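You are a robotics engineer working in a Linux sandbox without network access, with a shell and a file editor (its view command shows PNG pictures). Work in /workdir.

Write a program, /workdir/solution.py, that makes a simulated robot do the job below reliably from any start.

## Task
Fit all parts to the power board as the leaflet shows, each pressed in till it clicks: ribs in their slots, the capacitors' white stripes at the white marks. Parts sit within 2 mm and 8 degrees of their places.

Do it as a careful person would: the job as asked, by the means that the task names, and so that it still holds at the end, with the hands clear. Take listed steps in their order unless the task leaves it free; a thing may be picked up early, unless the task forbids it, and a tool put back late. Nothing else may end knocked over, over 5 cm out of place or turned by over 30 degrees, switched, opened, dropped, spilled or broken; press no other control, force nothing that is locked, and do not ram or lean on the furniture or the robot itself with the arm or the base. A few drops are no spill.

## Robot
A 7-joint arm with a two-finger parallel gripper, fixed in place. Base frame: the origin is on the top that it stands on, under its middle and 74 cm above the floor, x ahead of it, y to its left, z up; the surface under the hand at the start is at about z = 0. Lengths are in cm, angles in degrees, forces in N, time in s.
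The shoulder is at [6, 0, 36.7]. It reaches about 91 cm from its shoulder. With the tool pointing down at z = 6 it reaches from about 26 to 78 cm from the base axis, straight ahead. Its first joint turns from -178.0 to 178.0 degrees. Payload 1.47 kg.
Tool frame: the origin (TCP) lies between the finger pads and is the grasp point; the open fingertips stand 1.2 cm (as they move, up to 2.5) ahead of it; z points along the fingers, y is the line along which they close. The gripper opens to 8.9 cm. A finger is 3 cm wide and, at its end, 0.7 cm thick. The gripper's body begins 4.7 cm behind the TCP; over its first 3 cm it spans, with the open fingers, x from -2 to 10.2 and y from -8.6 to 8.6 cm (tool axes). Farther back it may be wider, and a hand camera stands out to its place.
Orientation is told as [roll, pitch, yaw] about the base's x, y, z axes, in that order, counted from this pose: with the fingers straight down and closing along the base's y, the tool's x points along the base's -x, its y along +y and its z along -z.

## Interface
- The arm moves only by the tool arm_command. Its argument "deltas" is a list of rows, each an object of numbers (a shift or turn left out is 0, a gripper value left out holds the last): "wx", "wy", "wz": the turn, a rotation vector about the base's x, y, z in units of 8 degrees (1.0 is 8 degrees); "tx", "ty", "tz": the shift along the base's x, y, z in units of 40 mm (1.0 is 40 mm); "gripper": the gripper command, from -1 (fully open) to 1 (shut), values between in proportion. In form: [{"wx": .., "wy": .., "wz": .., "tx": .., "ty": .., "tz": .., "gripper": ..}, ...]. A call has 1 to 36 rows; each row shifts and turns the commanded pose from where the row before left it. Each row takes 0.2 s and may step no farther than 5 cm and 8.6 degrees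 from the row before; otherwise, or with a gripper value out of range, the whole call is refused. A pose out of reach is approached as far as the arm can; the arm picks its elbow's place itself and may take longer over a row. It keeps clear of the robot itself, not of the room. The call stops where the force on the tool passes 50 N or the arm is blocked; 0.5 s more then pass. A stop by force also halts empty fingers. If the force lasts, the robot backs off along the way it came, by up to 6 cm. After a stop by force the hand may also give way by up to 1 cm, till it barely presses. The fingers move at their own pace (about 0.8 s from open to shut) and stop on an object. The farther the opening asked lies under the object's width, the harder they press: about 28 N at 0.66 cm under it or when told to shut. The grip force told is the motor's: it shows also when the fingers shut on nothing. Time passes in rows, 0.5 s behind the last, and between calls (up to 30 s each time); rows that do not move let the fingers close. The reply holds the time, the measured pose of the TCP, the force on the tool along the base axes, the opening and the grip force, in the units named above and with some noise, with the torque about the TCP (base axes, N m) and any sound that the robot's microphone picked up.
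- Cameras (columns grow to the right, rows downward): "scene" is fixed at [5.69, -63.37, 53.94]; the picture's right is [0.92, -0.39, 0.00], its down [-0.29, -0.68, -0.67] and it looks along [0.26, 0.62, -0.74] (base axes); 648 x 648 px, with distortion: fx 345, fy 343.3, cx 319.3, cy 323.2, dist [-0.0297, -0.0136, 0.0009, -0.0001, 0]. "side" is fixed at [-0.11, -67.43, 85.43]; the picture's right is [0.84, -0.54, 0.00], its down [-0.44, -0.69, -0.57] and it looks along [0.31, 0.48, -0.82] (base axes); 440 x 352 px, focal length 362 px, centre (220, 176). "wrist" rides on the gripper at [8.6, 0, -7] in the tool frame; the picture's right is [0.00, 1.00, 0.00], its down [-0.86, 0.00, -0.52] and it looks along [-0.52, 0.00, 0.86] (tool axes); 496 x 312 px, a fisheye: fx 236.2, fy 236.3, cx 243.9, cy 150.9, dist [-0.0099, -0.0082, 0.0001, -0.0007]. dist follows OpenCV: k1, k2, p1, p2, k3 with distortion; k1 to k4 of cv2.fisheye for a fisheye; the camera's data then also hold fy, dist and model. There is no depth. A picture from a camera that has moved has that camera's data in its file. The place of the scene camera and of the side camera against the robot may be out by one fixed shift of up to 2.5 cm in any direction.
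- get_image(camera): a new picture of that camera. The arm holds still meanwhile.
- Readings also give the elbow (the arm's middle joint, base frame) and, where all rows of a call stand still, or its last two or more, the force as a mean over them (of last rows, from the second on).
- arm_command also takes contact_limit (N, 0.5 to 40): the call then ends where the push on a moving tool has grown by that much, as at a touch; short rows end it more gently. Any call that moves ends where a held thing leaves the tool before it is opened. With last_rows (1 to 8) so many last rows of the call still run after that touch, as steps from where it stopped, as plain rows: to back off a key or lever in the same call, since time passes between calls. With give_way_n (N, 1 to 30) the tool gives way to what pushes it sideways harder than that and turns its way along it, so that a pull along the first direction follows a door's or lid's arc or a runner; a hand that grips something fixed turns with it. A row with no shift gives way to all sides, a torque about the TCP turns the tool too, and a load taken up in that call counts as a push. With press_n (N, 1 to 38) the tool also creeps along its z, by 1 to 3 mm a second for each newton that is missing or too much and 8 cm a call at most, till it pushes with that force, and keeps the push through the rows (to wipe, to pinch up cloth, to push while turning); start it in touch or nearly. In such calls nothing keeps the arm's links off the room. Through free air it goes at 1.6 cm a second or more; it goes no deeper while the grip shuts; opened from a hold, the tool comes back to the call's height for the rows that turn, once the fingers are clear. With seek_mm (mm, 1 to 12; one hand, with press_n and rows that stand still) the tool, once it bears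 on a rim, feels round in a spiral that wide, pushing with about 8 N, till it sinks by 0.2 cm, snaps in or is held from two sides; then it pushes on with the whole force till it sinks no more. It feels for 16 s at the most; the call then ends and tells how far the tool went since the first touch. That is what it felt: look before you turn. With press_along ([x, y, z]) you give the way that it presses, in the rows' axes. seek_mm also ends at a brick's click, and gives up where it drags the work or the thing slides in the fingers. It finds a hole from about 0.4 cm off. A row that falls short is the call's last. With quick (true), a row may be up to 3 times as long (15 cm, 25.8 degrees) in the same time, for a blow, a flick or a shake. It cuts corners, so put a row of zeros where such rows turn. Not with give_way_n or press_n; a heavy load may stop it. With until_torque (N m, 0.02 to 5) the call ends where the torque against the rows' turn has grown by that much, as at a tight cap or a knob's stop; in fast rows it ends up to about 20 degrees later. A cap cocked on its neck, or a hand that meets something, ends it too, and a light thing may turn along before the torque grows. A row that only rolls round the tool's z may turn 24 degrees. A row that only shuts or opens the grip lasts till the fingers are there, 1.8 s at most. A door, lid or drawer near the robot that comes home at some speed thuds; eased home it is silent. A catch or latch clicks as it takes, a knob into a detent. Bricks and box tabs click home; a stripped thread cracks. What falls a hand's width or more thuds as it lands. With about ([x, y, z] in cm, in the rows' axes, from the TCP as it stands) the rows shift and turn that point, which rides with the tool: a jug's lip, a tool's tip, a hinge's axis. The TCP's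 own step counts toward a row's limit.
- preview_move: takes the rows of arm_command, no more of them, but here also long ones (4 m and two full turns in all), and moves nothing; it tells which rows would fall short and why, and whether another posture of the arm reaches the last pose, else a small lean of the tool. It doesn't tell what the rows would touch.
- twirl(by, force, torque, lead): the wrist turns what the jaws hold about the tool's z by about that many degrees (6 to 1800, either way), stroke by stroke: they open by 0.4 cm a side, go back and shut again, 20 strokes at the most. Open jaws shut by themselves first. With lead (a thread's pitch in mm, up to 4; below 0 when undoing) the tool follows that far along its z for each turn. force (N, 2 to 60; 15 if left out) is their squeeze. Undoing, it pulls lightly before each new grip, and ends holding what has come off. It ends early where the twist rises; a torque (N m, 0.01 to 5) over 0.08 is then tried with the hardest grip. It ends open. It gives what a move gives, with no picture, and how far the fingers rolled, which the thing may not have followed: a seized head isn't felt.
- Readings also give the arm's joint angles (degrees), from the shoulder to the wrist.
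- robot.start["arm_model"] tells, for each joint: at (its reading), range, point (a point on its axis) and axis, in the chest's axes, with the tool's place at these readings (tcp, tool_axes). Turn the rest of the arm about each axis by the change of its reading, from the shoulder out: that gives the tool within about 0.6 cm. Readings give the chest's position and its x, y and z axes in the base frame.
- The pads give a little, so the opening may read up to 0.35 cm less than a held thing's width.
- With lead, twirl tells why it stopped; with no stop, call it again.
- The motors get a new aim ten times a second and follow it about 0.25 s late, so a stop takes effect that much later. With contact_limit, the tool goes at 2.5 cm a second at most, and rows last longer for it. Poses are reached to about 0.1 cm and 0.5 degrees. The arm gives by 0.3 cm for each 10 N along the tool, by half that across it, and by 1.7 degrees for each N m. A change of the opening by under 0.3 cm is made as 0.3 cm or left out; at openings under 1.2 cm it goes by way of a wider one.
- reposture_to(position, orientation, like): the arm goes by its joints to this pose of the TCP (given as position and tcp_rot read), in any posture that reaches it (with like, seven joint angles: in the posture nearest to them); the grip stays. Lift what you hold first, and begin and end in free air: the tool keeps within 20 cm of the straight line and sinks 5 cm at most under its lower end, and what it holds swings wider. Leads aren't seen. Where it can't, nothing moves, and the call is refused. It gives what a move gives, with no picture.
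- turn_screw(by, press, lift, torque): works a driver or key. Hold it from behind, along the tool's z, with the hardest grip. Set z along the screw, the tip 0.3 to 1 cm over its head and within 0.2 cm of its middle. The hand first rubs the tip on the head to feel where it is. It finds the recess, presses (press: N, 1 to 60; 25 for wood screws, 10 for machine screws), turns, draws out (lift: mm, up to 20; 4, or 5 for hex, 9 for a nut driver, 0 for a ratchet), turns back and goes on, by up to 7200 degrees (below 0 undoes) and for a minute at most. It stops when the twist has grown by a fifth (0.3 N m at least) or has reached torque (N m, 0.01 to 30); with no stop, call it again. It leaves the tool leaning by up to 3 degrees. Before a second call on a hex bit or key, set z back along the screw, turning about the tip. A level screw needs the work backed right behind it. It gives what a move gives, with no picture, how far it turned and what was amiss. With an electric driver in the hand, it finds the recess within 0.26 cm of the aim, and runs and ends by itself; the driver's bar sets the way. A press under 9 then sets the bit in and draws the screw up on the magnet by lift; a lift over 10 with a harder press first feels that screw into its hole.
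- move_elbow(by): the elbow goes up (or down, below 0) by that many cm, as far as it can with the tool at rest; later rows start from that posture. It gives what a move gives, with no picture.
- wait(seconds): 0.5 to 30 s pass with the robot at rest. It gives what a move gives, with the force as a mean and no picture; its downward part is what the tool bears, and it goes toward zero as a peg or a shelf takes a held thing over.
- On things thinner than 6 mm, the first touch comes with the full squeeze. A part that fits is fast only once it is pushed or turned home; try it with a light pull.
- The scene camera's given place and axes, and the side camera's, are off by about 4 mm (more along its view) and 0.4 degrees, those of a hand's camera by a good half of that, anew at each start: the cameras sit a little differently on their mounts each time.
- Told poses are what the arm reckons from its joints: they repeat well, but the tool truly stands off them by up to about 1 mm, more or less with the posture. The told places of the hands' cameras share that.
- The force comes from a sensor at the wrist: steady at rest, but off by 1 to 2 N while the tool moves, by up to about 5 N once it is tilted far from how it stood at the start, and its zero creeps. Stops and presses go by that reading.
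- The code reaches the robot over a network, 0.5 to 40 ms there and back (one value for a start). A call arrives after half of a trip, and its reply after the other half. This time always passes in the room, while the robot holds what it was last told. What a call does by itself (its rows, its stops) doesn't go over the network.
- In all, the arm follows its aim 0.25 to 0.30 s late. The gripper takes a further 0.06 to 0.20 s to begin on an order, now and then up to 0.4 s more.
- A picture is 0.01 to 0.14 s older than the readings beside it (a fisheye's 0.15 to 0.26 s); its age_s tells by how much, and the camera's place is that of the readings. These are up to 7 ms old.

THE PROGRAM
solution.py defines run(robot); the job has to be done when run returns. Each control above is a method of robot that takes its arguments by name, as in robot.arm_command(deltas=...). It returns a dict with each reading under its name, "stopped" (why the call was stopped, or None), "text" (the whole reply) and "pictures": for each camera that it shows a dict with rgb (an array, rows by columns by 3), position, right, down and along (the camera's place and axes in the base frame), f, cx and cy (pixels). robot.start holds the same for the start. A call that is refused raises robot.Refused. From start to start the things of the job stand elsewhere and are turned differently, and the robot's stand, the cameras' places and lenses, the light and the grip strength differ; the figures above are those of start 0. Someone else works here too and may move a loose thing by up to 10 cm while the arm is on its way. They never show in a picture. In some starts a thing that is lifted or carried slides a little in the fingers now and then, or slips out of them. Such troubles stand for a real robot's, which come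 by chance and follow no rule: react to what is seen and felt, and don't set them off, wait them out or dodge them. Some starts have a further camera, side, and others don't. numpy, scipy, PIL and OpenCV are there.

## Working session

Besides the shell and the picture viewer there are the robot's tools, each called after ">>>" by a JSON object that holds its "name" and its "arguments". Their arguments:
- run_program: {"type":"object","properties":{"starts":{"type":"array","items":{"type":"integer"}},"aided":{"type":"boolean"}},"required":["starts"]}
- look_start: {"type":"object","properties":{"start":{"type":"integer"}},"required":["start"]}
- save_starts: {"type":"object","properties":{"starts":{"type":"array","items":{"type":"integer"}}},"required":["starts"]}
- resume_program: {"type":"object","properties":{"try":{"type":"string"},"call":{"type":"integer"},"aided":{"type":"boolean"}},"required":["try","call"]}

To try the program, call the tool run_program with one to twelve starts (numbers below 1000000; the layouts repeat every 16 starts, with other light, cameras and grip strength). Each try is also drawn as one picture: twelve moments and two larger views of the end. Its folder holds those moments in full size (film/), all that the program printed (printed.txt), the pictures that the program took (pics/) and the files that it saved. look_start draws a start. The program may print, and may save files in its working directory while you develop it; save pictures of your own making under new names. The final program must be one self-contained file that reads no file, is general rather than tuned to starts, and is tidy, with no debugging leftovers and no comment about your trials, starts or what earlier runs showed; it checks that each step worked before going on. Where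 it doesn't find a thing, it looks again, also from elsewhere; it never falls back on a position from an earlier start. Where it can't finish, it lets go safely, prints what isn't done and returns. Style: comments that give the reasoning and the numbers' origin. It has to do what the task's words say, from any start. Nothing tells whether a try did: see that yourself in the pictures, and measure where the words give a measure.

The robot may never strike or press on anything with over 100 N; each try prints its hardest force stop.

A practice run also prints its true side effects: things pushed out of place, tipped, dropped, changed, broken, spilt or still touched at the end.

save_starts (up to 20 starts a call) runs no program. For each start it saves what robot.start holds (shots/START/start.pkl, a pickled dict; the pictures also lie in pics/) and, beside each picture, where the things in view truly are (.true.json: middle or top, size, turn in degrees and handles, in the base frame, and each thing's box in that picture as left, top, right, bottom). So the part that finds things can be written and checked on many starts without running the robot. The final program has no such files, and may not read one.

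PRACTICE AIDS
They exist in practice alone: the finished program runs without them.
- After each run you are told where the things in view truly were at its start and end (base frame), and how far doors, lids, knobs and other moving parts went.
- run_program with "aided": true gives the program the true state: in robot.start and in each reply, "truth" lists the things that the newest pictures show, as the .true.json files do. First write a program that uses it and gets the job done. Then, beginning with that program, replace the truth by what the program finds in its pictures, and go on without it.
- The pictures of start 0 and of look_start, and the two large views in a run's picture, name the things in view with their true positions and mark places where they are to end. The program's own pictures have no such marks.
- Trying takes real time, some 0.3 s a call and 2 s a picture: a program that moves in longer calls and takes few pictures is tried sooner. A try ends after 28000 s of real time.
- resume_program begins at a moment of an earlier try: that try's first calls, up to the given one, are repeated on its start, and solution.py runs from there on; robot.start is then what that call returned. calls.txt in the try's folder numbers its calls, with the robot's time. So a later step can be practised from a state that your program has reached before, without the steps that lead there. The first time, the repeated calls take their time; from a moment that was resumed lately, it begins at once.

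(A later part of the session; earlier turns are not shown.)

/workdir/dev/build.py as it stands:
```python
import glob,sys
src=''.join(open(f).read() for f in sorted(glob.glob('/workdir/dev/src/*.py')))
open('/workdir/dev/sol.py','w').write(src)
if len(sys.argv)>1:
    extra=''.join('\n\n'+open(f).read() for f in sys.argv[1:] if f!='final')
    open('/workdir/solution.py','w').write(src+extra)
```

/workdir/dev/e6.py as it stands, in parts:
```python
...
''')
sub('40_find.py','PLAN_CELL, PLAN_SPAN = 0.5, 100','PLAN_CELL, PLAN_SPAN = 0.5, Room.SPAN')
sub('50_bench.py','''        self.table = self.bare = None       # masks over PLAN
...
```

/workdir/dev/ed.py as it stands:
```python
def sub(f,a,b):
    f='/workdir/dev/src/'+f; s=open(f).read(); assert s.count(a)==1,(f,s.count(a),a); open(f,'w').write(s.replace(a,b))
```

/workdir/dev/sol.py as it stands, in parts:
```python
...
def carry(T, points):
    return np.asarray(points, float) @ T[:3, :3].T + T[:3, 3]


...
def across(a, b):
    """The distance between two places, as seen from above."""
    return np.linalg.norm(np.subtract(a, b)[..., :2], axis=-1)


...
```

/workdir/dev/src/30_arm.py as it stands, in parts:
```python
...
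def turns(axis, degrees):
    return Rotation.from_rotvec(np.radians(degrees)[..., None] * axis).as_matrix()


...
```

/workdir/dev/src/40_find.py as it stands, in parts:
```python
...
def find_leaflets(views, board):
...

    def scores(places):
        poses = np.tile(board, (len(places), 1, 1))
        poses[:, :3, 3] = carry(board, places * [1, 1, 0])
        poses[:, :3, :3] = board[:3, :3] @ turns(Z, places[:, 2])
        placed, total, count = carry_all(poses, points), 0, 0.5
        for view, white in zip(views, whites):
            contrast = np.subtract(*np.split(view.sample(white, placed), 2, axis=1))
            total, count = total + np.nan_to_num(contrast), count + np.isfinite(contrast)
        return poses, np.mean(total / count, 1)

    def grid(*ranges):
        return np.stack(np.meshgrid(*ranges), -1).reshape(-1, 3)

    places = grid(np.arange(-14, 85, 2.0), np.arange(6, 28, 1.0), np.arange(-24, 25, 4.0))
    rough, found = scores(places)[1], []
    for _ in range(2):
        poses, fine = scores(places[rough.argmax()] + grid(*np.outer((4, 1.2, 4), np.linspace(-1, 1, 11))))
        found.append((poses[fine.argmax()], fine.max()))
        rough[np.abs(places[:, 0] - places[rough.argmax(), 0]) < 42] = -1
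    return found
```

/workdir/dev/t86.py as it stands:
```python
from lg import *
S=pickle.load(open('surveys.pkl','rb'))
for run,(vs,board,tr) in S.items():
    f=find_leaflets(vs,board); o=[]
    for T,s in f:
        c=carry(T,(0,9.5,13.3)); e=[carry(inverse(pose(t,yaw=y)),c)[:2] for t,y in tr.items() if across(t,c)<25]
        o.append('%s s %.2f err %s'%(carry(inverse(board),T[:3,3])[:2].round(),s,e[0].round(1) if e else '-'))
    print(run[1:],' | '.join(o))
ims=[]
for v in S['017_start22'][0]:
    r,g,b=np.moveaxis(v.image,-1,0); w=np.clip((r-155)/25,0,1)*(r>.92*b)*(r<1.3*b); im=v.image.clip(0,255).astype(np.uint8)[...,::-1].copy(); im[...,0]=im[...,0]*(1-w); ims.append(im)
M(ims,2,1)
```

```bash
cd /workdir/dev; cat src/50_bench.py; cat xlog.py lg.py
```

```text
# ---------------------------------------------------------------------------- bench

# The robot's own stand, its foot and the pole on the stand (from the scene camera).
STAND = [box((-15, 14.3), (-13.4, 22), (0, 10.5), BLACK), tube(6, 0, (0, 30), 7.5, WHITE), tube(-12, 17, (0, 90), 6, BLACK)]
# Places to look over, in the board's frame: along it, and further round where that isn't enough.
ALONG = [(-30, 3, 0), (-11, -7, 0), (11, -7, 0), (30, 3, 0)]
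ROUND = [(38, 14, 0), (25, -22, 0), (0, -25, 0), (-30, -22, 0), (-38, 16, 0)]
OURS = 55       # no part lies further than this from the board's middle


class Goal:
    """Where a part is to go: on the table or into a fixture's socket. final: to be pressed home."""

    def __init__(self, T, cost=0.0, fixture=None, socket=None, final=False):
        self.T, self.cost, self.fixture, self.socket, self.final = T, cost, fixture, socket, final


class Bench:
    """What is known of the table and the things on it."""

    def __init__(self, arm, eye):
        self.arm, self.eye = arm, eye
        self.places, self.leaflets, self.wall = {}, [], []
        self.parts, self.blobs, self.examined = [], [], []
        self.table = self.bare = self.clutter = None        # two masks and a height, over PLAN

    def solids(self, without=None):
        """What may hide a thing in a picture."""
        fixtures = [moved(fixture.solids, T) for fixture, T in self.places.items() if fixture is not without]
        parts = [moved(part.kind.solids, part.T) for part in self.parts if part is not without]
        return sum(fixtures + parts, STAND[:1] + self.leaflets)

    def room(self, without=()):
        """What the hand must keep clear of. Till the leaflets are found they may be anywhere."""
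        if self.clutter is None:
            return Room(STAND + [tube(6, 0, (0, 27), 95, WHITE)])
        fixtures = [moved(fixture.hull, T) for fixture, T in self.places.items()]
        parts = [moved(part.kind.solids, part.T) for part in self.parts if part not in without]
        # Over the board's own green and black, a faint blob is as a rule only the board.
        blobs = [blob.solid for blob in self.blobs if blob.real and blob not in without
                 and (blob.strength > 0.45 or not self.over_board(blob.place))]
        return Room(sum(fixtures + parts, STAND + self.leaflets + self.wall + blobs), self.clutter)

    def over_board(self, place):
        return np.all(np.abs(carry(inverse(self.places[BOARD]), place)[:2]) < (13.4, 8.1))

    def loose(self):
        return [part for part in self.parts if not part.socket]

    def nest_at(self, place, kinds):
        """The nest or socket at a place, for one of these kinds, or None."""
        nests = (Goal(T @ socket.seat, 0, fixture, socket) for fixture, T in self.places.items()
                 for socket in fixture.sockets if socket.kind in kinds)
        return next((nest for nest in nests if across(nest.T[:3, 3], place) < 1.3), None)

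    def find_board(self):
        """Swing round the robot, nearest first, till a picture shows the board."""
        shoulder, room = self.arm.chain.shoulder, self.room()
        here = heading(self.arm.tool[:3, 3] - shoulder)
        for radius in (38, 52):
            for azimuth in sorted(range(-105, 106, 35), key=lambda a: abs(a - here)):
                place = shoulder * [1, 1, 0] + turn(Z, azimuth) @ X * radius
                view = self.eye.overlook(place, room, furthest=48)
                view.gain = TABLE[1] / np.percentile(view.rgb[..., 1], 70)
                board, _, agreement = find_fixture(BOARD, [view], across(PLAN, place) < 28)
                if agreement > 0.38:        # the board gives 0.5 and more, other things under 0.3
                    self.eye.gain = table_gain([view], board)
                    return board
        raise Trouble("the board isn't to be seen")

    def overlook(self, board, places):
        places, room = carry(board, places), self.room()
        if across(places[0], self.arm.tool[:3, 3]) > across(places[-1], self.arm.tool[:3, 3]):
            places = places[::-1]
        return [self.eye.overlook(place, room) for place in places]

    def survey(self):
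        """Find the board, the leaflets, the blocks and where parts seem to be. The camera's
        mount is measured now, while the board is bare and so just like its model."""
        board = self.find_board()
        views = self.overlook(board, ALONG)
        self.eye.gain = table_gain(views, board)
        for view in views:
            view.gain = self.eye.gain
        nearest = sorted(views, key=lambda view: apart(view.T, board)[0])[:2]
        self.places[BOARD] = board = levelled(fit_fixture(BOARD, nearest, board)[0].T)
        leaflets = [T for T, contrast in find_leaflets(views, board) if contrast > 0.2]
        self.leaflets = [solid for T in leaflets for solid in moved(LEAFLET, T)]
        # The leaflets stand with their backs to a wall.
        back = max([carry(inverse(board), T[:3, 3])[1] for T in leaflets] + [12]) + 19.5
        self.wall = moved([box(110, (back, back + 8), (0, 90), WHITE)], board)
        blocks = self.take_stock(views)
        close, room = [], self.room()
        for x in (-5, 5, 5, -5):
            close.append(self.eye.look_at(carry(board, (x, 0, 3)), room, close, distances=(22, 27)))
        self.places[BOARD] = self.eye.calibrate(close, board, self.solids(without=BOARD))
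        for view in views + close:
            view.T = view.told @ self.eye.mount
        self.blobs = self.sightings(views + close, board[:3, 3], OURS)
        for block in blocks:
            self.examine_block(block)

    def search(self):
        """Look over the whole table again, for something that isn't where it was or is missing."""
        for block in self.take_stock(self.overlook(self.places[BOARD], ALONG + ROUND)):
            self.examine_block(block)

    def take_stock(self, views):
        """Find the table, blobs and blocks in views from above; gives the blocks in new places."""
        board, fresh = self.places[BOARD], []
        x, y, _ = np.moveaxis(carry(inverse(board), PLAN), -1, 0)
        beside = (np.abs(x) < 45) & (y > -28) & (y < 18) & ((np.abs(x) > 18) | (y < -13))
        for block in (RING_BLOCK, CARD_BLOCK):
            T, likeness, agreement = find_fixture(block, views, beside, self.solids(without=block))
            known = block in self.places and np.all(np.less(apart(T, self.places[block]), (0.6, 3)))
            if likeness + agreement > 0.65 and not known:
                self.places[block] = T
                fresh.insert(0, block)
            if block in self.places:
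                beside &= across(PLAN, self.places[block][:3, 3]) > 12
        self.map_table(views)
        self.blobs, self.examined = self.sightings(views, board[:3, 3], OURS), []
        # Another job's things begin 38 cm from the board. The furthest are tall, and as grey as the table.
        far = across(PLAN, board[:3, 3])
        self.clutter = np.where(far > OURS, 10, 4.5 * ((far > 38) & ~self.bare))
        for T, radius in [(T, 13) for T in self.places.values()] + [(part.T, 5) for part in self.parts]:
            self.clutter[across(PLAN, T[:3, 3]) < radius] = 0
        return fresh

    def map_table(self, views):
        """Bare table has the table's hue, in light or shade; the table is the hull of that."""
        plan, seen = plan_view(views, 0)
        ratio = np.log((blur(plan, 1) + 1) / TABLE)
        self.bare = ~grow(~(seen & (np.ptp(ratio, axis=-1) < 0.12) & (np.abs(ratio.mean(-1) + 0.2) < 0.6)), 2)
        regions, _ = ndimage.label(self.bare)
        sizes = np.bincount(regions.ravel()) * PLAN_CELL ** 2
        self.bare &= sizes[regions] > 150
        self.table = np.zeros(self.bare.shape, np.uint8)
        if self.bare.any():
            cv2.fillConvexPoly(self.table, cv2.convexHull(cv2.findNonZero(np.uint8(self.bare))), 1)

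    def sightings(self, views, centre, radius):
        def unreadable(hue):        # from afar, the board's sockets and their shade run together
            return self.leaflets + (moved(BOARD.frame, self.places[BOARD]) if hue == "black" and radius == OURS else [])

        return [blob for blob in sightings(views, self.solids(), unreadable, centre, radius)
                if across(blob.place, centre) < radius - 1 and self.table[plan_cell(blob.place)]]

    def examine_block(self, block):
        views, room, centre = [], self.room(), carry(self.places[block], 2 * Z)
        for _ in range(3):
            views.append(self.eye.look_at(centre, room, views, distances=(21, 26, 31)))
        self.places[block] = levelled(fit_fixture(block, views, self.places[block], self.solids(without=block))[0].T)
        self.digest(views, centre, 14)
        self.places[block] = levelled(fit_fixture(block, views, self.places[block], self.solids(without=block))[0].T)
        for part in self.loose():
            if block is CARD_BLOCK and across(part.T[:3, 3], centre) < 9 and part.sure and lean(part.T[:3, 2]) < 1:
                part.studied = True

    def examine(self, place, radius):
        """Look at a place from three sides, and from more while a part there is in doubt.
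        What has only been seen from further off may have been misread, and is made out anew."""
        self.examined.append(place)
        for part in self.loose():
            part.sure &= across(part.T[:3, 3], place) > 2.5
        views, room, ends = [], self.room(), ()
        for count in range(1, 7):
            views.append(self.eye.look_at(place, room, views, sides=ends, within=44))
            if count >= 3:
                self.digest(views[-4:], place, radius)
                there = [part for part in self.loose() if across(part.T[:3, 3], place) < 2.5]
                unknown = [blob for blob in self.blobs if blob.real and across(blob.place, place) < 2.5]
                if all(part.sure for part in there) and (there or not unknown or count > 3):
                    break
                # Which way round a part lies shows best at its ends.
                ends = [sign * part.T[:3, 2] for part in there if lean(part.T[:3, 2]) > 45 for sign in (-1, 1)]
        for part in there:
            part.studied = True
            if part.kind is CAPACITOR and lean(part.T[:3, 2]) < 20:
                part.T = self.read_stripe(part)

    def read_stripe(self, part):
        """An upright capacitor's pose, with its turn taken from a picture that faces the stripe."""
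        facing, views = part.T[:3, :3] @ unit(Z - Y), []
        spinning = belief([0.3, 0.3, 0.3, 0.05, 0.05, 30], part.T[:3, :3])
        starts = [part.T @ pose(yaw=yaw) for yaw in (0, -25, 25)]
        for _ in range(3):
            views.append(self.eye.look_at(part.T[:3, 3], self.room(), views, sides=[facing], within=18))
            matches = watching(views[-1:], CAPACITOR, part.T, self.solids(without=part), 0.05, 0.5)
            fit = min((align(matches, T, CLOSING_IN[1:], (T, spinning)) for T in starts), key=lambda fit: fit.left)
            if fit.share < FITS:
                return pose(part.T[:3, 3], fit.T[:3, :3])
        raise Trouble("the capacitor's stripe can't be made out")

    def digest(self, views, centre, radius):
        """Bring what is known round a place up to date with close views of it."""
        doubtful, tried = [], []
        for part in self.loose():
            if across(part.T[:3, 3], centre) < radius - 1:
                fit = self.refit(part, views, 0.5) if part.sure else None
                if fit is None or fit.share > FITS and fit.area > 8 or apart(fit.T, part.T)[0] > 0.7:
                    self.parts.remove(part)
                    doubtful.append(part)
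                elif fit.share < FITS:
                    part.T = fit.T
        for _ in range(3):
            blobs, found = self.sightings(views, centre, radius), []
            for blob in blobs:
                blob.real = blob.strength > (0.36 if blob.hue == "black" else 0.15)     # seen close, parts give more
                if blob.real and all(across(blob.place, place) > 2 for place in tried):
                    part = self.make_out(blob, views, doubtful)
                    tried.append(blob.place if part is None else part.T[:3, 3])
                    if part is not None:
                        self.parts.append(part)
                        found.append(part)
            for part in found:      # each fits better once its neighbours are known
                part.T = self.refit(part, views, 0.3).T
                self.clutter[across(PLAN, part.T[:3, 3]) < 5] = 0
            if not found:
                break
        for part in doubtful:       # in a socket of its own colour, a part makes no plain blob
            if self.over_board(part.T[:3, 3]) and all(apart(part.T, other.T)[0] > 2 for other in self.parts):
                fit = self.refit(part, views, 0.5)
                if fit.share < FITS + 0.12 and fit.area > 6 and apart(fit.T, part.T)[0] < 0.9:
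                    self.parts.append(Part(part.kind, fit.T, True))
        self.blobs = blobs + [blob for blob in self.blobs if across(blob.place, centre) > radius - 1
                              and all(across(blob.place, part.T[:3, 3]) > 2 for part in self.loose())]

    def make_out(self, blob, views, doubtful):
        """The part that a blob is, or None. A nest there says what to try first, and the
        parts that were thought to be there are tried too."""
        kinds, others = [kind for kind in KINDS if kind.hue == blob.hue], self.solids()
        views = [view for view in views if view.inside(view.project(blob.place), 25)]
        if len(views) < 2:
            return None
        nest = self.nest_at(blob.place, kinds)
        before = [(part.kind, part.T) for part in doubtful if part.kind in kinds and across(part.T[:3, 3], blob.place) < 2]
        readings = [recognise(views, [nest.socket.kind], [(nest.socket.kind, nest.T)], others)] if nest else []
        for way in (Outline, Match):
            if not any(share < FITS for _, share in readings):
                guesses = rough_guesses(views, kinds, blob.place, others, way) + before
                readings.append(recognise(views, kinds, guesses, others))
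        part, share = min(readings, key=lambda reading: reading[1])
        apart_from_all = all(apart(part.T, other.T)[0] > 1.2 for other in self.parts)
        return part if share < FITS + 0.07 and apart_from_all else None

    def refit(self, part, views, doubt):
        """Fit a part that is within about doubt cm of its pose; level, if it rests flat."""
        matches = watching(views, part.kind, part.T, self.solids(without=part), 0.06, doubt + 0.2)
        prior = belief(doubt * np.array([1, 1, 1, 15, 15, 15]))
        if not matches:
            return Fit(part.T, 0 * prior, np.zeros(7))
        fit = align(matches, part.T, (1, 1, 0.5, 0, 0, 0), (part.T, prior))
        nest = self.nest_at(fit.T[:3, 3], [part.kind])
        level = steadied(part.kind, fit.T, nest.socket.floor[2, 3] if nest else 0)
        return fit if level is None else align(matches, level, (0, 0, 0), (level, FLAT + belief([1, 1, 1, 9, 9, 9])))

    def spots(self, room, count=3):
        """Places on the bare table, with room round them, that the arm reaches with ease."""
        free = self.bare & (room.height(PLAN) == 0)
        space = ndimage.distance_transform_edt(free) * PLAN_CELL
        costs = np.abs(across(PLAN, self.arm.chain.shoulder) - 46) / 10 + np.maximum(8 - space, 0) / 2
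        far = across(PLAN, self.places[BOARD][:3, 3])       # further off, the table isn't well known
        costs += far / 40 + 100 * ((space < 3.5) | (far > 38))
        costs += np.maximum(carry(inverse(self.places[BOARD]), PLAN)[..., 1], 0) / 10     # towards the leaflets
        spots = []
        while len(spots) < count and costs.min() < 100:
            spots.append((PLAN.reshape(-1, 3)[costs.argmin()], costs.min()))
            costs[across(PLAN, spots[-1][0]) < 10] = 100
        return spots
import pickle, time, traceback, sys, builtins
np.set_printoptions(suppress=True,precision=2,linewidth=250)
LOG=[]; ST={'reply':{},'job':None,'truth':[],'t0':time.time(),'f':None}
def desc(T): return '%s%s'%(np.round(T[:3,3],2),np.round(Rotation.from_matrix(T[:3,:3]).as_euler('xyz',degrees=True),1))
def say(*a): builtins.print('%4.0f'%ST['reply'].get('time_s',0),*a,file=ST['f'],flush=True)
def print(*a): say('!!',*a); ST['bad']=ST.get('bad',0)+1
_note=Arm.note
def note(self,reply):
    ST['reply']={k:v for k,v in reply.items() if k not in('pictures','truth')}; _note(self,reply)
    h=[l for l in reply['text'].splitlines() if l.startswith('heard')]
    if h and ST['f']: say('   ',h[0])
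    if ST['f'] and reply['stopped'] and 'force on the tool has grown' not in reply['stopped'] and not any(w in reply['stopped'] for w in ('sank','felt','spiral','changed by as much')): say('   STOP',reply['stopped'][:110],'/'.join(f.name for f in traceback.extract_stack()[-9:-1] if f.name!='g'))
Arm.note=note
def state():
    j=ST['job']; b=j.bench; h=j.hand
    return dict(places={f.name:T for f,T in b.places.items()},parts=[(p.kind.name,p.T.copy(),p.sure,p.socket and BOARD.sockets.index(p.socket)) for p in b.parts],
      blobs=[(x.hue,x.place,x.strength,x.real) for x in b.blobs],held=h.part and h.part.kind.name,hold=h.hold,mount=b.eye.mount,gain=b.eye.gain,leaflets=[s.T for s in b.leaflets],wall=b.wall and b.wall[0].T,tool=j.arm.tool,joints=j.arm.joints)
def _logged(self):
    o=self.arm.robot.get_image(camera="wrist"); p=o["pictures"]["wrist"]; ST['truth']=o.get('truth',[])
    names=[f.name for f in traceback.extract_stack()[-8:-1] if f.name!='g']
    q=dict(p); q['rgb']=cv2.imencode('.png',p['rgb'])[1]
    LOG.append(('/'.join(names),q,ST['reply'],ST['truth'],state()))
    view=View(p,self.mount,self.gain); w=self.arm.width
    view.hand=moved(finger_solids(w,w)+bulk_solids(w)[:5],self.arm.tool); view.n=len(LOG)-1
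    return view
Eye.snap=_logged
def terr(kind,T,axes=np.eye(3)):
    c=[t for t in ST['truth'] if t['name']==kind.name]
    if not c: return ''
    tr=min(c,key=lambda t:np.linalg.norm(T[:3,3]-t['centre'])); mid=carry(T,(0,.1*(kind.rib is not None),0))
    ya=(heading(T[:3,0])-tr['yaw']+180)%360-180
    if kind.twofold: ya=(ya+90)%180-90
    return 'ERR%s tilt %.0f/%d yaw %.0f'%((mid-tr['centre'])@axes,lean(T[:3,2]),tr['tilt'],ya)
def wrap(cls,name,before=None,after=None):
    f=getattr(cls,name)
    def g(self,*a,**k):
        s=before(self,*a,**k) if before else None
        r=f(self,*a,**k)
        if after: after(self,r,s,*a,**k)
        return r
    setattr(cls,name,g)
REF=False
def intool(h,first=False):
    c=[t for t in ST['truth'] if t['name']==h.part.kind.name]
    if not c: return ''
    T=h.arm.tool@h.hold; tr=min(c,key=lambda t:np.linalg.norm(T[:3,3]-t['centre'])); p=carry(inverse(h.arm.tool),tr['centre'])
    if first: ST['p0']=p
    d=p-ST['p0']
    return 'SLID%s'%d if np.linalg.norm(d)>.3 else ''
def dm(m):
    t0,t1=m.part.T@m.G,m.goal.T@m.G
    return '%s at %s cost %.1f w %.1f mg %.2f lean %.0f->%.0f %s %s'%(m.part.kind.name,m.part.T[:3,3].round(0),m.cost,m.width,m.margin,lean(-t0[:3,2]),lean(-t1[:3,2]),m.goal.fixture.name[-10:] if m.goal.fixture else 'table%s'%m.goal.T[:2,3].round(0),'FINAL' if m.goal.final else 'up' if m.goal.T[2,2]>.9 else 'lying')
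wrap(Hand,'grasp',lambda s,m:say('TAKE',dm(m)),lambda s,r,b,m:(REF and s.eye.snap(),say('  took w %.2f grip %.0f'%(s.arm.width,s.arm.grip))))
wrap(Hand,'last_look',None,lambda s,r,b,p:say('  hover #%d moved %s'%(len(LOG)-1,r),terr(p.kind,shifted(p.T,r))))
wrap(Hand,'shove',lambda s,a,b:say('SHOVE',desc(a),b[:3,3]),lambda s,r,_,a,b:say('  shoved to',s.arm.tool[:3,3]))
def _ch(s,r,b,v):
    f,t,aside=r
    say('  hold #%d sh %.2f e %.2f aside %.2f tip %.0f gain %.2f d %s'%(v.n,f.share,f.edges,aside,apart(t.T,s.arm.tool@b)[1],t.left/max(f.left,1e-6),(offset(s.hold,b)*[1,1,1,57,57,57])[[0,2,4]]),terr(s.part.kind,s.arm.tool@s.hold),'SLID' if s.doubt else '')
wrap(Hand,'check_hold',lambda s,v:s.hold,_ch)
def _cs(s,r,b,v,g): say('  socket d %s e %.2f'%(r[0][:2,3]-g.T[:2,3],r[1].edges))
wrap(Hand,'check_socket',None,_cs)
def off():
    h=ST['job'].hand; a=h.arm
    return 'f %s off %s'%((a.force-a.zero).round(0),(a.tool@h.hold)[:3,3]-ST['T'][:3,3] if h.part else a.tool[:3,3])
def _ap(s,r,b,g): ST['T']=r; say('  touch',off(),'' if 'force on' in (s.arm.stopped or '') else (s.arm.stopped or 'no stop')[:60])
wrap(Hand,'approach',None,_ap)
def _pr(s,r,b,force,**k):
    if force>1: say('  seek %d'%k['seek_mm'] if k else '  press',off(),(r or 'None')[17:45])
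wrap(Arm,'press',None,_pr)
_fo=Arm.follow
def follow(self,*a,**k):
    r=_fo(self,*a,**k)
    if ST.get('bear') is not None: ST['bear'].append((self.force-self.zero,self.tool))
    return r
Arm.follow=follow
def _b0(s,*a): ST['bear']=[]; return s.tool
def _b1(s,r,b,force,low):
    tr,ST['bear']=ST['bear'],None
    say('  bear','' if ST['job'].hand.part else 'TIP',' '.join('%.0f@%.2f'%(f[2],T[2,3]-low) for f,T in tr),'side N %.0f drift %.2f rot %.1f'%(max(np.hypot(*f[:2]) for f,T in tr),max(across(T[:3,3],b[:3,3]) for f,T in tr),max(apart(T,b)[1] for f,T in tr)))
wrap(Arm,'bear_down',_b0,_b1)
wrap(Hand,'let_go',lambda s:s.part and say('  let go at',(s.arm.tool@s.hold)[:3,3],'f',s.arm.force.round(0)))
def _ex(s,r,b,place,rad):
    say('EXAMINE',np.round(place),'#%d-%d'%(b,len(LOG)-1),' | '.join('%s%s %s'%(p.kind.name[:5],'' if p.sure else '?',terr(p.kind,p.T)) for p in s.loose() if across(p.T[:3,3],place)<3),[(x.hue[:3],round(float(x.strength),2)) for x in s.blobs if x.real and across(x.place,place)<8])
wrap(Bench,'examine',lambda s,p,r:len(LOG),_ex)
wrap(Bench,'read_stripe',None,lambda s,r,b,p:say('  stripe #%d turned %.1f'%(len(LOG)-1,apart(r,p.T)[1]),terr(p.kind,r)))
def _sv(s,r,b): say('SURVEY #%d'%len(LOG),'mount',desc(s.eye.mount),[desc(T) for T in s.places.values()],'leaf',[desc(x.T) for x in s.leaflets[1::2]],[p.kind.name[:3]+'?'*(not p.sure) for p in s.loose()],'real %.0f'%(time.time()-ST['t0']))
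wrap(Bench,'survey',None,_sv); wrap(Bench,'search',None,_sv)
wrap(Hand,'press_home',None,lambda s,r,b,p:say('  press_home',p.kind.name,r))
def _in(s,r,b):
    for p in s.bench.parts:
        if p.socket: say('FINAL',p.kind.name,terr(p.kind,s.bench.places[BOARD]@p.socket.seat))
wrap(Job,'inspect',None,_in)
def _fill(s,r,b,*a):
    if len(LOG)>800 or ST['reply']['time_s']>3600: raise RuntimeError('too long')
wrap(Job,'examine',None,_fill)
wrap(Job,'fill',lambda s,so:say('SOCKET',BOARD.sockets.index(so),so.kind.name,'real %.0f'%(time.time()-ST['t0'])))
_init=Job.__init__
def init(s,robot): _init(s,robot); ST['job']=s
Job.__init__=init
_run=run
def run(robot):
    ST['f']=open('log.txt','w'); ST['t0']=time.time()
    try: _run(robot)
    except BaseException: say(traceback.format_exc()[-1500:]); builtins.print('CRASH')
    finally:
        j=ST['job']
        m='END fitted %d troubles %d sim %.0f real %.0f'%(sum(bool(p.socket) for p in j.bench.parts),ST.get('bad',0)-1,ST['reply']['time_s'],time.time()-ST['t0']); say(m); builtins.print(m)
        pickle.dump(LOG,open('log.pkl','wb')); pickle.dump((j.bench.bare,j.bench.table,j.bench.clutter),open('table.pkl','wb'))
from t_util import *
from fake import Fake
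KN={k.name:k for k in KINDS}
_c={}
def L(run):
    if run not in _c: _c[run]=pickle.load(open('/workdir/runs/%s/log.pkl'%run,'rb'))
    return _c[run]
def view(run,n,mount=None):
    tag,p,reply,truth,st=L(run)[n]; p=dict(p); p['rgb']=cv2.imdecode(p['rgb'],1)
    v=View(p,st['mount'] if mount is None else mount,st['gain']); w=reply['gripper_width']
    v.hand=moved(finger_solids(w,w)+bulk_solids(w)[:5],st['tool']); v.tag,v.truth,v.st,v.reply,v.n=tag,truth,st,reply,n
    return v
_r=None
def bench(run,n):
    st=L(run)[n][4]; r=Fake(0,st['joints']); a=Arm(r); e=Eye(a); b=Bench(a,e); e.gain,e.mount=st['gain'],st['mount']
    a.tool=a.aim=st['tool']; a.width=L(run)[n][2]['gripper_width']
    b.places={f:st['places'][f.name] for f in(BOARD,RING_BLOCK,CARD_BLOCK) if f.name in st['places']}
    b.leaflets=[Solid(T,s.half,s.colour) for T,s in zip(st['leaflets'],LEAFLET*2)]; b.wall=[Solid(st['wall'],(110,4,45),WHITE)] if len(st['wall']) else []
    for name,T,sure,so in st['parts']:
        p=Part(KN[name],T,sure); p.socket=None if so is None else BOARD.sockets[so]; b.parts.append(p)
    for h,pl,s,real in st['blobs']:
        x=Blob(h,pl,s); x.real=real; b.blobs.append(x)
    t=[np.pad(x,(len(PLAN)-len(x))//2) for x in pickle.load(open('/workdir/runs/%s/table.pkl'%run,'rb'))]
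    b.bare,b.table=t[:2]; b.clutter=t[2] if len(t)>2 else np.zeros(PLAN.shape[:2])
    return b
def near(v,kind,T):
    c=[t for t in v.truth if t['name']==kind.name]
    return min(c,key=lambda t:np.linalg.norm(T[:3,3]-t['centre'])) if c else None
def mid(kind,T): return carry(T,(0,.1*(kind.rib is not None),0))
def trueT(v,kind,T):
    "T with the true centre (and true yaw if upright)"
    t=near(v,kind,T); R=T[:3,:3]
    if t['tilt']<=1:
        y=t['yaw']
        if kind.twofold and abs((heading(T[:3,0])-y+180)%360-180)>90: y+=180
        R=turn(Z,y)
    return pose(np.array(t['centre'])-R@(0,.1*(kind.rib is not None),0),R)
def crop(v,c,r=60,sc=3):
    u,w=v.project(c).astype(int); im=cv2.copyMakeBorder(v.image.clip(0,255).astype(np.uint8),r,r,r,r,0)[max(w,0):max(w,0)+2*r,max(u,0):max(u,0)+2*r,::-1]
    return cv2.resize(im,None,fx=sc,fy=sc,interpolation=cv2.INTER_CUBIC)
def M(ims,cols=2,sc=1): mont(ims,'/workdir/v/m.png',cols,sc)
```

```bash
cd /workdir/dev; cat src/10_models.py src/35_eye.py
```

```text
# --------------------------------------------------------------------------- models
# The sizes were measured in close pictures of the things. Colours are as the camera
# shows them on a face turned to the light, in a picture where the table reads TABLE.

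TABLE = np.array([120.0, 134.0, 152.0])
BLACK, WHITE, METAL = (50, 50, 54), (225, 225, 222), (175, 178, 184)
GREY, NEST, RESIST, COPPER = (150, 153, 168), (122, 124, 138), (45, 100, 65), (180, 110, 50)
BLUE, GREEN, RED = (45, 70, 170), (70, 170, 85), (175, 48, 52)
ORANGE, YELLOW = (225, 115, 42), (215, 190, 45)


class Solid:
    """A box or, with a bore, a tube round its own z (a cylinder if the bore is 0)."""

    def __init__(self, T, half, colour, bore=None):
        self.T, self.half, self.colour, self.bore = T, np.array(half, float), colour, bore
        self.turned = not np.allclose(T[:3, :3], np.eye(3))

    def placed(self, T):
        return Solid(T @ self.T, self.half, self.colour, self.bore)

    def hit(self, origin, rays):
        """For rays (3 x ...) from an origin: how far each goes, and which face it meets."""
        o = [origin[k] - self.T[k, 3] for k in range(3)]
        if self.turned:
            R = self.T[:3, :3].astype(np.float32)
            o = [sum(R[j, k] * o[j] for j in range(3)) for k in range(3)]
            rays = np.tensordot(R.T, rays, 1)
        o = [np.float32(v) for v in o]
        half = self.half.astype(np.float32)
        near, far = [], []
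        for k in (range(3) if self.bore is None else (2,)):
            per = 1 / (rays[k] + np.float32(1e-12))
            mid, span = -o[k] * per, half[k] * np.abs(per)
            near.append(mid - span)
            far.append(mid + span)
        if self.bore is None:
            t = np.maximum(np.maximum(near[0], near[1]), near[2])
            met = t < np.minimum(np.minimum(far[0], far[1]), far[2])
            face = np.where(t == near[2], 2, t == near[1])
        else:
            flat = rays[0] ** 2 + rays[1] ** 2 + np.float32(1e-12)
            mid = -(o[0] * rays[0] + o[1] * rays[1]) / flat
            miss = (o[0] * rays[1] - o[1] * rays[0]) ** 2 / flat     # squared, from the axis
            if np.all(flat < 1e-9):
                mid, miss = near[0], o[0] ** 2 + o[1] ** 2
            outer = np.sqrt(np.maximum(half[0] ** 2 - miss, 0) / flat)
            inner = np.sqrt(np.maximum(np.float32(self.bore) ** 2 - miss, 0) / flat)
            t = np.maximum(near[0], mid - outer)
            in_bore = np.abs(t - mid) < inner
            face = np.where(in_bore, 1, 2 * (t == near[0]))
            t = np.where(in_bore, mid + inner, t)
            met = t < np.minimum(far[0], mid + outer)
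        return np.where(met & (t > 0), t, np.float32(np.inf)), face


def box(x, y, z, colour):
    """A box; each extent is a pair (from, to) or half a width about 0."""
    low, high = np.array([(-e, e) if np.isscalar(e) else e for e in (x, y, z)], float).T
    return Solid(pose((low + high) / 2), np.abs(high - low) / 2, colour)


def tube(x, y, z, radius, colour, bore=0.0):
    return Solid(pose((x, y, (z[0] + z[1]) / 2)), (radius, radius, (z[1] - z[0]) / 2), colour, bore)


def moved(solids, T):
    return [s.placed(T) for s in solids]


def skin(solids, spacing):
    """Points all over the outside of the solids' boxes."""
    points = []
    for s in solids:
        grid = np.array(list(itertools.product(*[np.linspace(-1, 1, int(2 * h / spacing) + 2) for h in s.half])))
        grid = grid[np.abs(grid).max(1) > 0.999]
        if s.bore is not None:
            grid[:, :2] /= np.maximum(np.hypot(grid[:, :1], grid[:, 1:2]), 1)
        points.append(carry(s.T, grid * s.half))
    return np.vstack(points)


class Model:
    """Solids, with a number and a colour for each one's three faces."""

    def __init__(self, solids):
        self.solids = solids
        self.corners = np.array([carry(s.T, CORNERS * s.half) for s in solids])
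        self.faces = np.arange(3 * len(solids)).reshape(-1, 3)
        self.colours = np.repeat([s.colour for s in solids], 3, axis=0).astype(np.float32)


BANDS = 4       # a lying capacitor's side has so many shades, from its flank to its crest


class Kind(Model):
    """A kind of part. Its origin is its middle (ribs aside), z is up and a rib is at +y.

    half: half its size. hue: the colour that gives it away, that of its first solid, whose
    middle is core. foot: half the size of what goes into a socket, and how deep it goes.
    rib: the rib's x. twofold: it fits either way round.
    """

    def __init__(self, name, half, hue, solids, foot, rib=None, twofold=False):
        super().__init__(solids)
        self.name, self.half, self.hue, self.core = name, np.array(half, float), hue, solids[0].T[:3, 3]
        self.points = skin(solids, 0.8)
        self.foot, self.depth, self.rib, self.twofold = foot[:2], foot[2], rib, twofold
        # On so small a thing, faces of one colour that look the same way are equally bright.
        sorts = [(solid.colour, solid.bore is None) for solid in solids]
        self.faces = self.faces[[sorts.index(sort) for sort in sorts]]
        self.colours = np.vstack([self.colours, [self.colours[0]] * BANDS])


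def capacitor_solids():
    """The sleeve, the lid, the stripe with its tab over the rim and three dashes, and two pins."""
    return [tube(0, 0, (-2.1, 2.42), 1.46, BLUE), tube(0, 0, (-2.1, 2.49), 1.38, BLUE), tube(0, 0, (2.4, 2.5), 1.15, METAL),
            box(0.53, (-1.48, -1.3), (-1.95, 2.47), WHITE), box(0.47, (-1.45, -0.85), (2.4, 2.52), WHITE),
            *[box(0.08, (-1.49, -1.4), (z - 0.28, z + 0.28), BLACK) for z in (-0.95, 0.23, 1.41)],
            *[box(0.09, (y - 0.08, y + 0.08), (-2.5, -2.1), METAL) for y in (-0.5, 0.5)]]


def choke_solids():
    ring = [tube(0, 0, (-0.42, 0.42), 1.72, COPPER, bore=0.84), tube(0, 0, (-0.7, 0.7), 1.6, COPPER, bore=0.8)]
    pins = [box((x - 0.08, x + 0.08), (y - 0.08, y + 0.08), (-2.4, -1.97), METAL)
            for x in (-1.33, 1.33) for y in (-0.41, 0.41)]
    return [*moved(ring, pose((0, 0, 0.6), turn(X, 90))), box(1.88, 1.0, (-1.97, -1.11), BLACK), *pins]


def relay_solids():
    blades = [box((x - 0.31, x + 0.31), (y - 0.05, y + 0.05), (-1.9, -0.98), METAL)
              for x in (-0.81, 0.81) for y in (-0.6, 0.6)]
    return [box(1.39, 1.19, (-0.98, 1.86), BLACK), box(0.18, (1.1, 1.42), (-0.96, 1.79), WHITE), *blades]


def card_solids(colour):
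    """The card, its plug, the chip on its front and the rib on the plug's back."""
    return [box(2.57, 0.1, (-1.07, 2.3), colour), box(2.2, 0.35, (-2.3, -1.07), BLACK),
            box(0.95, (-0.4, 0), (-0.47, 0.73), BLACK), box((-1.35, -1.05), (0.35, 0.55), (-2.3, -1.15), GREY)]


def fuse_solids(colour):
    return [box(1.44, 0.4, (-0.05, 1.7), colour),
            *[box((x - 0.4, x + 0.4), 0.04, (-1.7, -0.05), METAL) for x in (-0.8, 0.8)]]


def terminal_solids(ways):
    """A terminal block has a sunk screw on top and a wire hole in front for each way, 1 apart."""
    solids = [box(0.5 * ways + 0.11, 0.62, 1.48, GREEN), box(0.17, (0.62, 0.85), (-1.42, 1.32), GREEN)]
    for x in np.arange(ways) - (ways - 1) / 2:
        solids += [tube(x, 0, (1.4, 1.51), 0.27, METAL), tube(x, 0, (1.4, 1.49), 0.33, BLACK),
                   box((x - 0.29, x + 0.29), (-0.63, -0.5), (0.08, 0.84), BLACK)]
    return solids


CAPACITOR = Kind("capacitor", (1.5, 1.5, 2.5), "blue", capacitor_solids(), (1.5, 1.5, 1.33))
CHOKE = Kind("ring choke", (1.9, 1.0, 2.4), "copper", choke_solids(), (1.9, 1.0, 1.07), twofold=True)
RELAY = Kind("relay", (1.4, 1.2, 1.9), "black", relay_solids(), (1.4, 1.2, 1.65), rib=0.0)
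CONTROL, DRIVER = (Kind(name, (2.6, 0.35, 2.3), hue, card_solids(colour), (2.2, 0.35, 0.9), rib=-1.2)
                   for name, hue, colour in (("control card", "blue", BLUE), ("driver card", "red", RED)))
FUSE_20, FUSE_40 = (Kind(name, (1.45, 0.4, 1.7), hue, fuse_solids(colour), (1.45, 0.4, 1.86), twofold=True)
                    for name, hue, colour in (("yellow fuse", "yellow", YELLOW), ("orange fuse", "copper", ORANGE)))
SHORT, LONG = (Kind(name, (0.5 * ways + 0.12, 0.65, 1.5), "green", terminal_solids(ways),
                    (0.5 * ways + 0.12, 0.65, 1.08), rib=0.0)
               for name, ways in (("short terminal block", 2), ("long terminal block", 3)))
CARDS, TERMINALS = (CONTROL, DRIVER), (SHORT, LONG)
KINDS = (CAPACITOR, CHOKE, RELAY, CONTROL, DRIVER, FUSE_20, FUSE_40, SHORT, LONG)
HUES = sorted({kind.hue for kind in KINDS}) + ["pure green"]


class Socket:
    """A socket of the board or a nest of a kitting block; floor is its pose in their frame.

    Its walls are 0.2 thick and leave 0.08 of play each side.
    """

    def __init__(self, kind, floor, colour, fitted=True):
        self.kind, self.floor = kind, floor
        self.seat = floor @ pose((0, 0, kind.half[2]))      # the pose of a part that is home
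        (a, b), z = np.add(kind.foot, 0.08), (0, kind.depth)
        if kind is CAPACITOR:
            solids = [tube(0, 0, z, a + 0.27, colour, bore=a - 0.02)]
            hull, shade = tube(0, 0, z, a + 0.27, colour), tube(0, 0, (0, 0.02), a, colour)
            marks = [box(0.48, (-1.87, -1.61), (0, z[1] + 0.02), WHITE), box(0.5, (-2.46, -1.94), 0.01, WHITE)]
        else:
            backs = [a] if kind.rib is None else [(-a, kind.rib - 0.21), (kind.rib + 0.21, a)]
            solids = [box((s * a, s * (a + 0.2)), b + 0.2, z, colour) for s in (-1, 1)]
            solids += [box(a, (-b - 0.2, -b), z, colour)] + [box(x, (b, b + 0.2), z, colour) for x in backs]
            hull, shade = box(a + 0.2, b + 0.2, z, colour), box(a, b, 0.02, colour)
            marks = [box(a, b, 0.02, BLACK)]
            marks += [box((x - 0.25, x + 0.25), 0.1, 0.05, METAL) for x in (-0.46 * a, 0.46 * a)]
        self.solids = moved(solids + (marks if fitted else [shade]), floor)
        self.hull = hull.placed(floor)


class Fixture(Model):
    """The board or a kitting block. Its origin is on the table, under its middle."""

    def __init__(self, name, frame, sockets):
        super().__init__(frame + [solid for socket in sockets for solid in socket.solids])
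        self.name, self.frame, self.sockets = name, frame, sockets
        self.hull = frame + [socket.hull for socket in sockets]


def on_board(kind, x, y, colour):
    return Socket(kind, pose((x, y, 2.4)), colour)


def on_block(kind, x, y, yaw=0):
    return Socket(kind, pose((x, y, 0.9), yaw=yaw), NEST, fitted=False)


# The board as the leaflet draws it, capacitors at the back, its sockets in the leaflet's order.
BOARD = Fixture("board", [box(13.4, 8.1, (0, 0.6), METAL), box(12, 7.3, (2.2, 2.4), RESIST),
                          box((-12.95, -11.5), 8.1, (2.2, 2.64), METAL), box((11.5, 12.95), 8.1, (2.2, 2.64), METAL)],
                [*[on_board(CAPACITOR, x, 4.8, BLACK) for x in (-9.2, -5.0, -0.8, 3.4)],
                 on_board(CHOKE, 8.6, 4.8, WHITE),
                 on_board(RELAY, -8.8, -0.2, BLACK), on_board(RELAY, -4.4, -0.2, BLACK),
                 on_board(CONTROL, 1.4, -0.2, WHITE), on_board(DRIVER, 8.0, -0.2, WHITE),
                 on_board(FUSE_20, -4.4, -3.2, BLACK), on_board(FUSE_40, -9.2, -3.2, BLACK),
                 on_board(FUSE_40, -9.2, -5.9, BLACK), on_board(FUSE_40, -4.4, -5.9, BLACK),
                 on_board(SHORT, 2.2, -4.4, GREEN), on_board(LONG, 8.0, -4.4, GREEN)])
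PLATE = box(6.6, 9.2, (0, 0.9), GREY)
RING_BLOCK = Fixture("block with the ring nests", [PLATE],
                     [*[on_block(CAPACITOR, x, y) for x, y in ((-4.2, 6.2), (0, 6.2), (4.2, 6.2), (-4.2, 0))],
                      on_block(CHOKE, 2.15, 0), on_block(RELAY, -2.95, -5.95), on_block(RELAY, 2.95, -5.95, 90)])
CARD_BLOCK = Fixture("block with the cards", [PLATE],
                     [on_block(DRIVER, -3.2, 6.2), on_block(CONTROL, 3.2, 6.2), on_block(FUSE_20, 3.2, 1.9),
                      *[on_block(FUSE_40, x, y) for x, y in ((-3.2, 1.9), (-3.2, -2.2), (3.2, -2.2))],
                      on_block(LONG, -3.2, -6.4), on_block(SHORT, 3.2, -6.4)])


def looking(target, distance, yaw, slant, above=0.0):
    """The tool pose whose camera sees a point from a distance, along a line that runs towards
    yaw and is slant off the vertical, `above` degrees over the picture's middle."""
    sight = turn(Z, yaw) @ turn(Y, -slant) @ -Z
    R = turn(Z, yaw) @ turn(Y, 31 - slant - above) @ DOWN       # the camera leans in by 31 degrees
    return pose(np.asarray(target) - distance * sight - R @ CAMERA[:3, 3], R)


class Eye:
    """The hand's camera, with what has been found out about its colours and its mount."""

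    def __init__(self, arm):
        self.arm, self.gain, self.mount = arm, 1.0, np.eye(4)

    def snap(self):
        view = View(self.arm.robot.get_image(camera="wrist")["pictures"]["wrist"], self.mount, self.gain)
        width = self.arm.width
        view.hand = moved(finger_solids(width, width) + bulk_solids(width)[:5], self.arm.tool)
        return view

    def overlook(self, place, room, furthest=56):
        """A picture of a place from 43 cm up, where the hand passes over the leaflets."""
        foot = self.arm.chain.shoulder * [1, 1, 0]
        out = (place - foot) * [1, 1, 0]
        tools, costs = [], []
        for radius, twist in itertools.product(np.linspace(38, furthest, 4), range(-90, 91, 30)):
            camera = foot + radius * unit(out) + 43 * Z
            tool = looking(place, np.linalg.norm(place - camera), heading(-out) + twist, 0, 2)
            tilt = np.cross(-Z, unit(place - camera))
            tools.append(shifted(nudged(pose(), np.r_[0, 0, 0, tilt]) @ shifted(tool, -place), place))
            costs.append(abs(radius - np.linalg.norm(out)) / 12 + abs(twist) / 150)
        return self.look_from(np.array(tools), np.array(costs), room)

    def look_at(self, target, room, earlier=(), distances=(17, 22, 28), sides=(), within=0):
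        """A close picture of a point, from as new a side as the room and the arm allow;
        if sides are given, from within so many degrees of one of these directions."""
        options = np.array([(distance, yaw, slant, above) for distance in distances for yaw in range(0, 360, 20)
                            for slant, above in ((8, 8), (22, 8), (38, 8), (38, -8), (52, -8))])
        tools = np.array([looking(target, *option) for option in options])
        sights = (tools @ CAMERA)[:, :3, 3] - target
        costs = (options[:, 0] - distances[0]) / 6 + np.abs(options[:, 2] - 38) / 30 + (options[:, 3] < 0) / 3
        for view in earlier:
            costs += 6 * np.maximum(1 - between(sights, view.T[:3, 3] - target) / 65, 0)
        if len(sides):
            costs += np.maximum(np.min([between(sights, side) for side in sides], 0) - within, 0) / 3
        on_sight = target + sights[:, None] * np.linspace(0.25, 1, 10)[:, None]
        unhidden = np.all(on_sight[..., 2] > room.height(on_sight, 0.9), 1)
        return self.look_from(tools[unhidden], costs[unhidden], room)

    def look_from(self, tools, costs, room):
        """A picture from one of these poses: the cheapest, counting the arm's effort."""
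        ranked = []
        for n in sorted(np.flatnonzero(room.takes_hand(tools, WIDEST, WIDEST, 1.3)), key=lambda n: costs[n]):
            if len(ranked) >= 12 and costs[n] > min(ranked)[0] - 0.3:
                break
            effort = self.arm.chain.best(tools[n], room, self.arm.joints, step=8.0)[1]
            if np.isfinite(effort):
                ranked.append((costs[n] + effort / 2, n))
        self.arm.opening = WIDEST
        for _, n in sorted(ranked)[:6]:
            try:
                self.arm.travel(tools[n], room)
                return self.snap()
            except Trouble as trouble:
                print("No view from there:", trouble)
        raise Trouble("can't get a view")

    def calibrate(self, views, board, others):
        """Find the camera's mount: the one with which all views agree on the board's pose."""
        for within in (1.3, 0.8, 0.4, 0):
            priors = belief([10, 10, 0.03, 0.1, 0.1, 100]), belief([0.3, 0.3, 0.3, 0.4, 0.4, 0.4])
            H = np.kron(np.diag([1, 0]), priors[0]) + np.kron(np.diag([0, 1]), priors[1])
            g = np.r_[priors[0] @ offset(levelled(board), board), priors[1] @ offset(np.eye(4), self.mount)]
            for view in views:
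                view.T = view.told @ self.mount
                match = Match(view, BOARD, board, others, slack=0.5 + within)
                start = match.slid_into_place(board, within) if within else board
                fit = align([match], start, np.linspace(1, 0, 6), edges_only=True)
                # The arm's own reckoning adds an error to each view.
                weight = np.linalg.inv(np.linalg.inv(fit.H + np.eye(6)) + np.linalg.inv(RECKONING))
                # A camera that sits further one way sees the board further the other way.
                R, lever = view.T[:3, :3], np.cross(board[:3, 3] - view.T[:3, 3], np.eye(3))
                J = np.hstack([np.eye(6), -np.block([[R, lever @ R], [0 * R, R]])])
                H, g = H + J.T @ weight @ J, g + J.T @ weight @ offset(fit.T, board)
            change = np.linalg.solve(H, g)
            board, self.mount = nudged(board, change[:6]), nudged(self.mount, change[6:])
        return board


RECKONING = belief([0.04, 0.04, 0.04, 0.08, 0.08, 0.08])
```

```bash
cd /workdir/dev; cp -r src src_bak10; cat ed.py; cat > /tmp/e1.py <<'EOF'
from ed import sub
sub('40_find.py','''    def scores(places):
        poses = np.tile(board, (len(places), 1, 1))
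        poses[:, :3, 3] = carry(board, places * [1, 1, 0])
        poses[:, :3, :3] = board[:3, :3] @ turns(Z, places[:, 2])
''','''    def scores(frame, places):
        poses = np.tile(frame, (len(places), 1, 1))
        poses[:, :3, 3] = carry(frame, places * [1, 1, 0])
        poses[:, :3, :3] = frame[:3, :3] @ turns(Z, places[:, 2])
''')
sub('40_find.py','''    places = grid(np.arange(-14, 85, 2.0), np.arange(6, 28, 1.0), np.arange(-24, 25, 4.0))
    rough, found = scores(places)[1], []
    for _ in range(2):
        poses, fine = scores(places[rough.argmax()] + grid(*np.outer((4, 1.2, 4), np.linspace(-1, 1, 11))))
        found.append((poses[fine.argmax()], fine.max()))
        rough[np.abs(places[:, 0] - places[rough.argmax(), 0]) < 42] = -1
    return found
''','''    def refined(T):     # the lower margin fits as well when shifted along itself; only the sides tell
        for reach, steps in ((4, 7), (20, 41), (1, 7)):
            poses, fine = scores(T, grid(np.linspace(-reach, reach, steps), np.linspace(-0.9, 0.9, 7), np.linspace(-3, 3, 7)))
            T = poses[fine.argmax()]
        return T, fine.max()

    places = grid(np.arange(-14, 85, 2.0), np.arange(6, 28, 1.0), np.arange(-24, 25, 4.0))
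    (starts, rough), found = scores(board, places), []
    for _ in range(2):
        found.append(max(map(refined, starts[np.argsort(-rough)[:4]]), key=lambda leaflet: leaflet[1]))
        rough[across(starts[:, :3, 3], found[-1][0][:3, 3]) < 42] = -1
    return found
''')
EOF
PYTHONPATH=. python3 /tmp/e1.py; python3 build.py; time python3 t86.py
```

```text
def sub(f,a,b):
    f='/workdir/dev/src/'+f; s=open(f).read(); assert s.count(a)==1,(f,s.count(a),a); open(f,'w').write(s.replace(a,b))
14_start1 [-0. 15.] s 0.79 err [0.1 0.1] | [65. 12.] s 0.55 err -
14_start12 [ 7. 12.] s 0.79 err [-0.5  0.2] | [48. 12.] s 0.42 err -
14_start3 [-1. 14.] s 0.73 err [-0.6 -0.3] | [39. 13.] s 0.20 err -
14_start6 [-1. 14.] s 0.75 err [-0.   0.1] | [66. 12.] s 0.28 err -
15_start0 [ 0. 14.] s 0.67 err [0.6 0.1] | [66. 12.] s 0.35 err -
15_start10 [-1. 15.] s 0.71 err [-0.4 -0. ] | [65. 12.] s 0.24 err -
15_start2 [ 8. 10.] s 0.70 err [-0.4 -0.3] | [65. 12.] s 0.37 err -
15_start3 [-1. 14.] s 0.73 err [-0.6 -0.2] | [66. 12.] s 0.11 err -
15_start4 [-0. 15.] s 0.76 err [-0.4 -0.1] | [65. 12.] s 0.24 err -
15_start5 [ 3. 12.] s 0.67 err [-0.4 -0.1] | [65. 13.] s 0.44 err -
15_start7 [-0. 14.] s 0.73 err [-0.1 -0.3] | [65. 12.] s 0.23 err -
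15_start8 [ 1. 14.] s 0.76 err [-0.4 -0.6] | [65. 12.] s 0.25 err -
16_start16 [-0. 15.] s 0.71 err [-0.3  0.2] | [66. 12.] s 0.43 err -
16_start21 [ 3. 12.] s 0.73 err [-0.5 -0.2] | [76. 17.] s 0.18 err -
16_start25 [ 2. 11.] s 0.69 err [ 0.1 -0.4] | [74. 27.] s 0.16 err -
16_start27 [-0. 15.] s 0.79 err [-0.2 -0.1] | [65. 13.] s 0.27 err -
16_start30 [ 6. 14.] s 0.57 err [-0.7 -0.1] | [65. 12.] s 0.40 err -
16_start31 [-1. 13.] s 0.80 err [-0.3 -0.2] | [65. 12.] s 0.29 err [-0.5 -0.2]
17_start17 [ 0. 15.] s 0.74 err [0.  0.1] | [65. 12.] s 0.55 err -
17_start19 [-1. 15.] s 0.71 err [-0.6 -0.2] | [64. 26.] s 0.07 err -
17_start22 [-1. 14.] s 0.72 err [0.1 0.3] | [66. 13.] s 0.26 err -
17_start25 [ 2. 11.] s 0.69 err [ 0.1 -0.4] | [72. 21.] s 0.16 err -
17_start26 [-1. 15.] s 0.74 err [-0.5 -0. ] | [65. 12.] s 0.47 err -
17_start28 [ 7. 11.] s 0.76 err [-0.1 -0.2] | [65. 12.] s 0.43 err -
17_start29 [ 0. 14.] s 0.71 err [ 0.1 -0.4] | [65. 12.] s 0.44 err -
17_start31 [-1. 13.] s 0.80 err [-0.3 -0.2] | [65. 12.] s 0.30 err -
real	0m16.330s
user	0m19.963s
sys	0m0.719s
```

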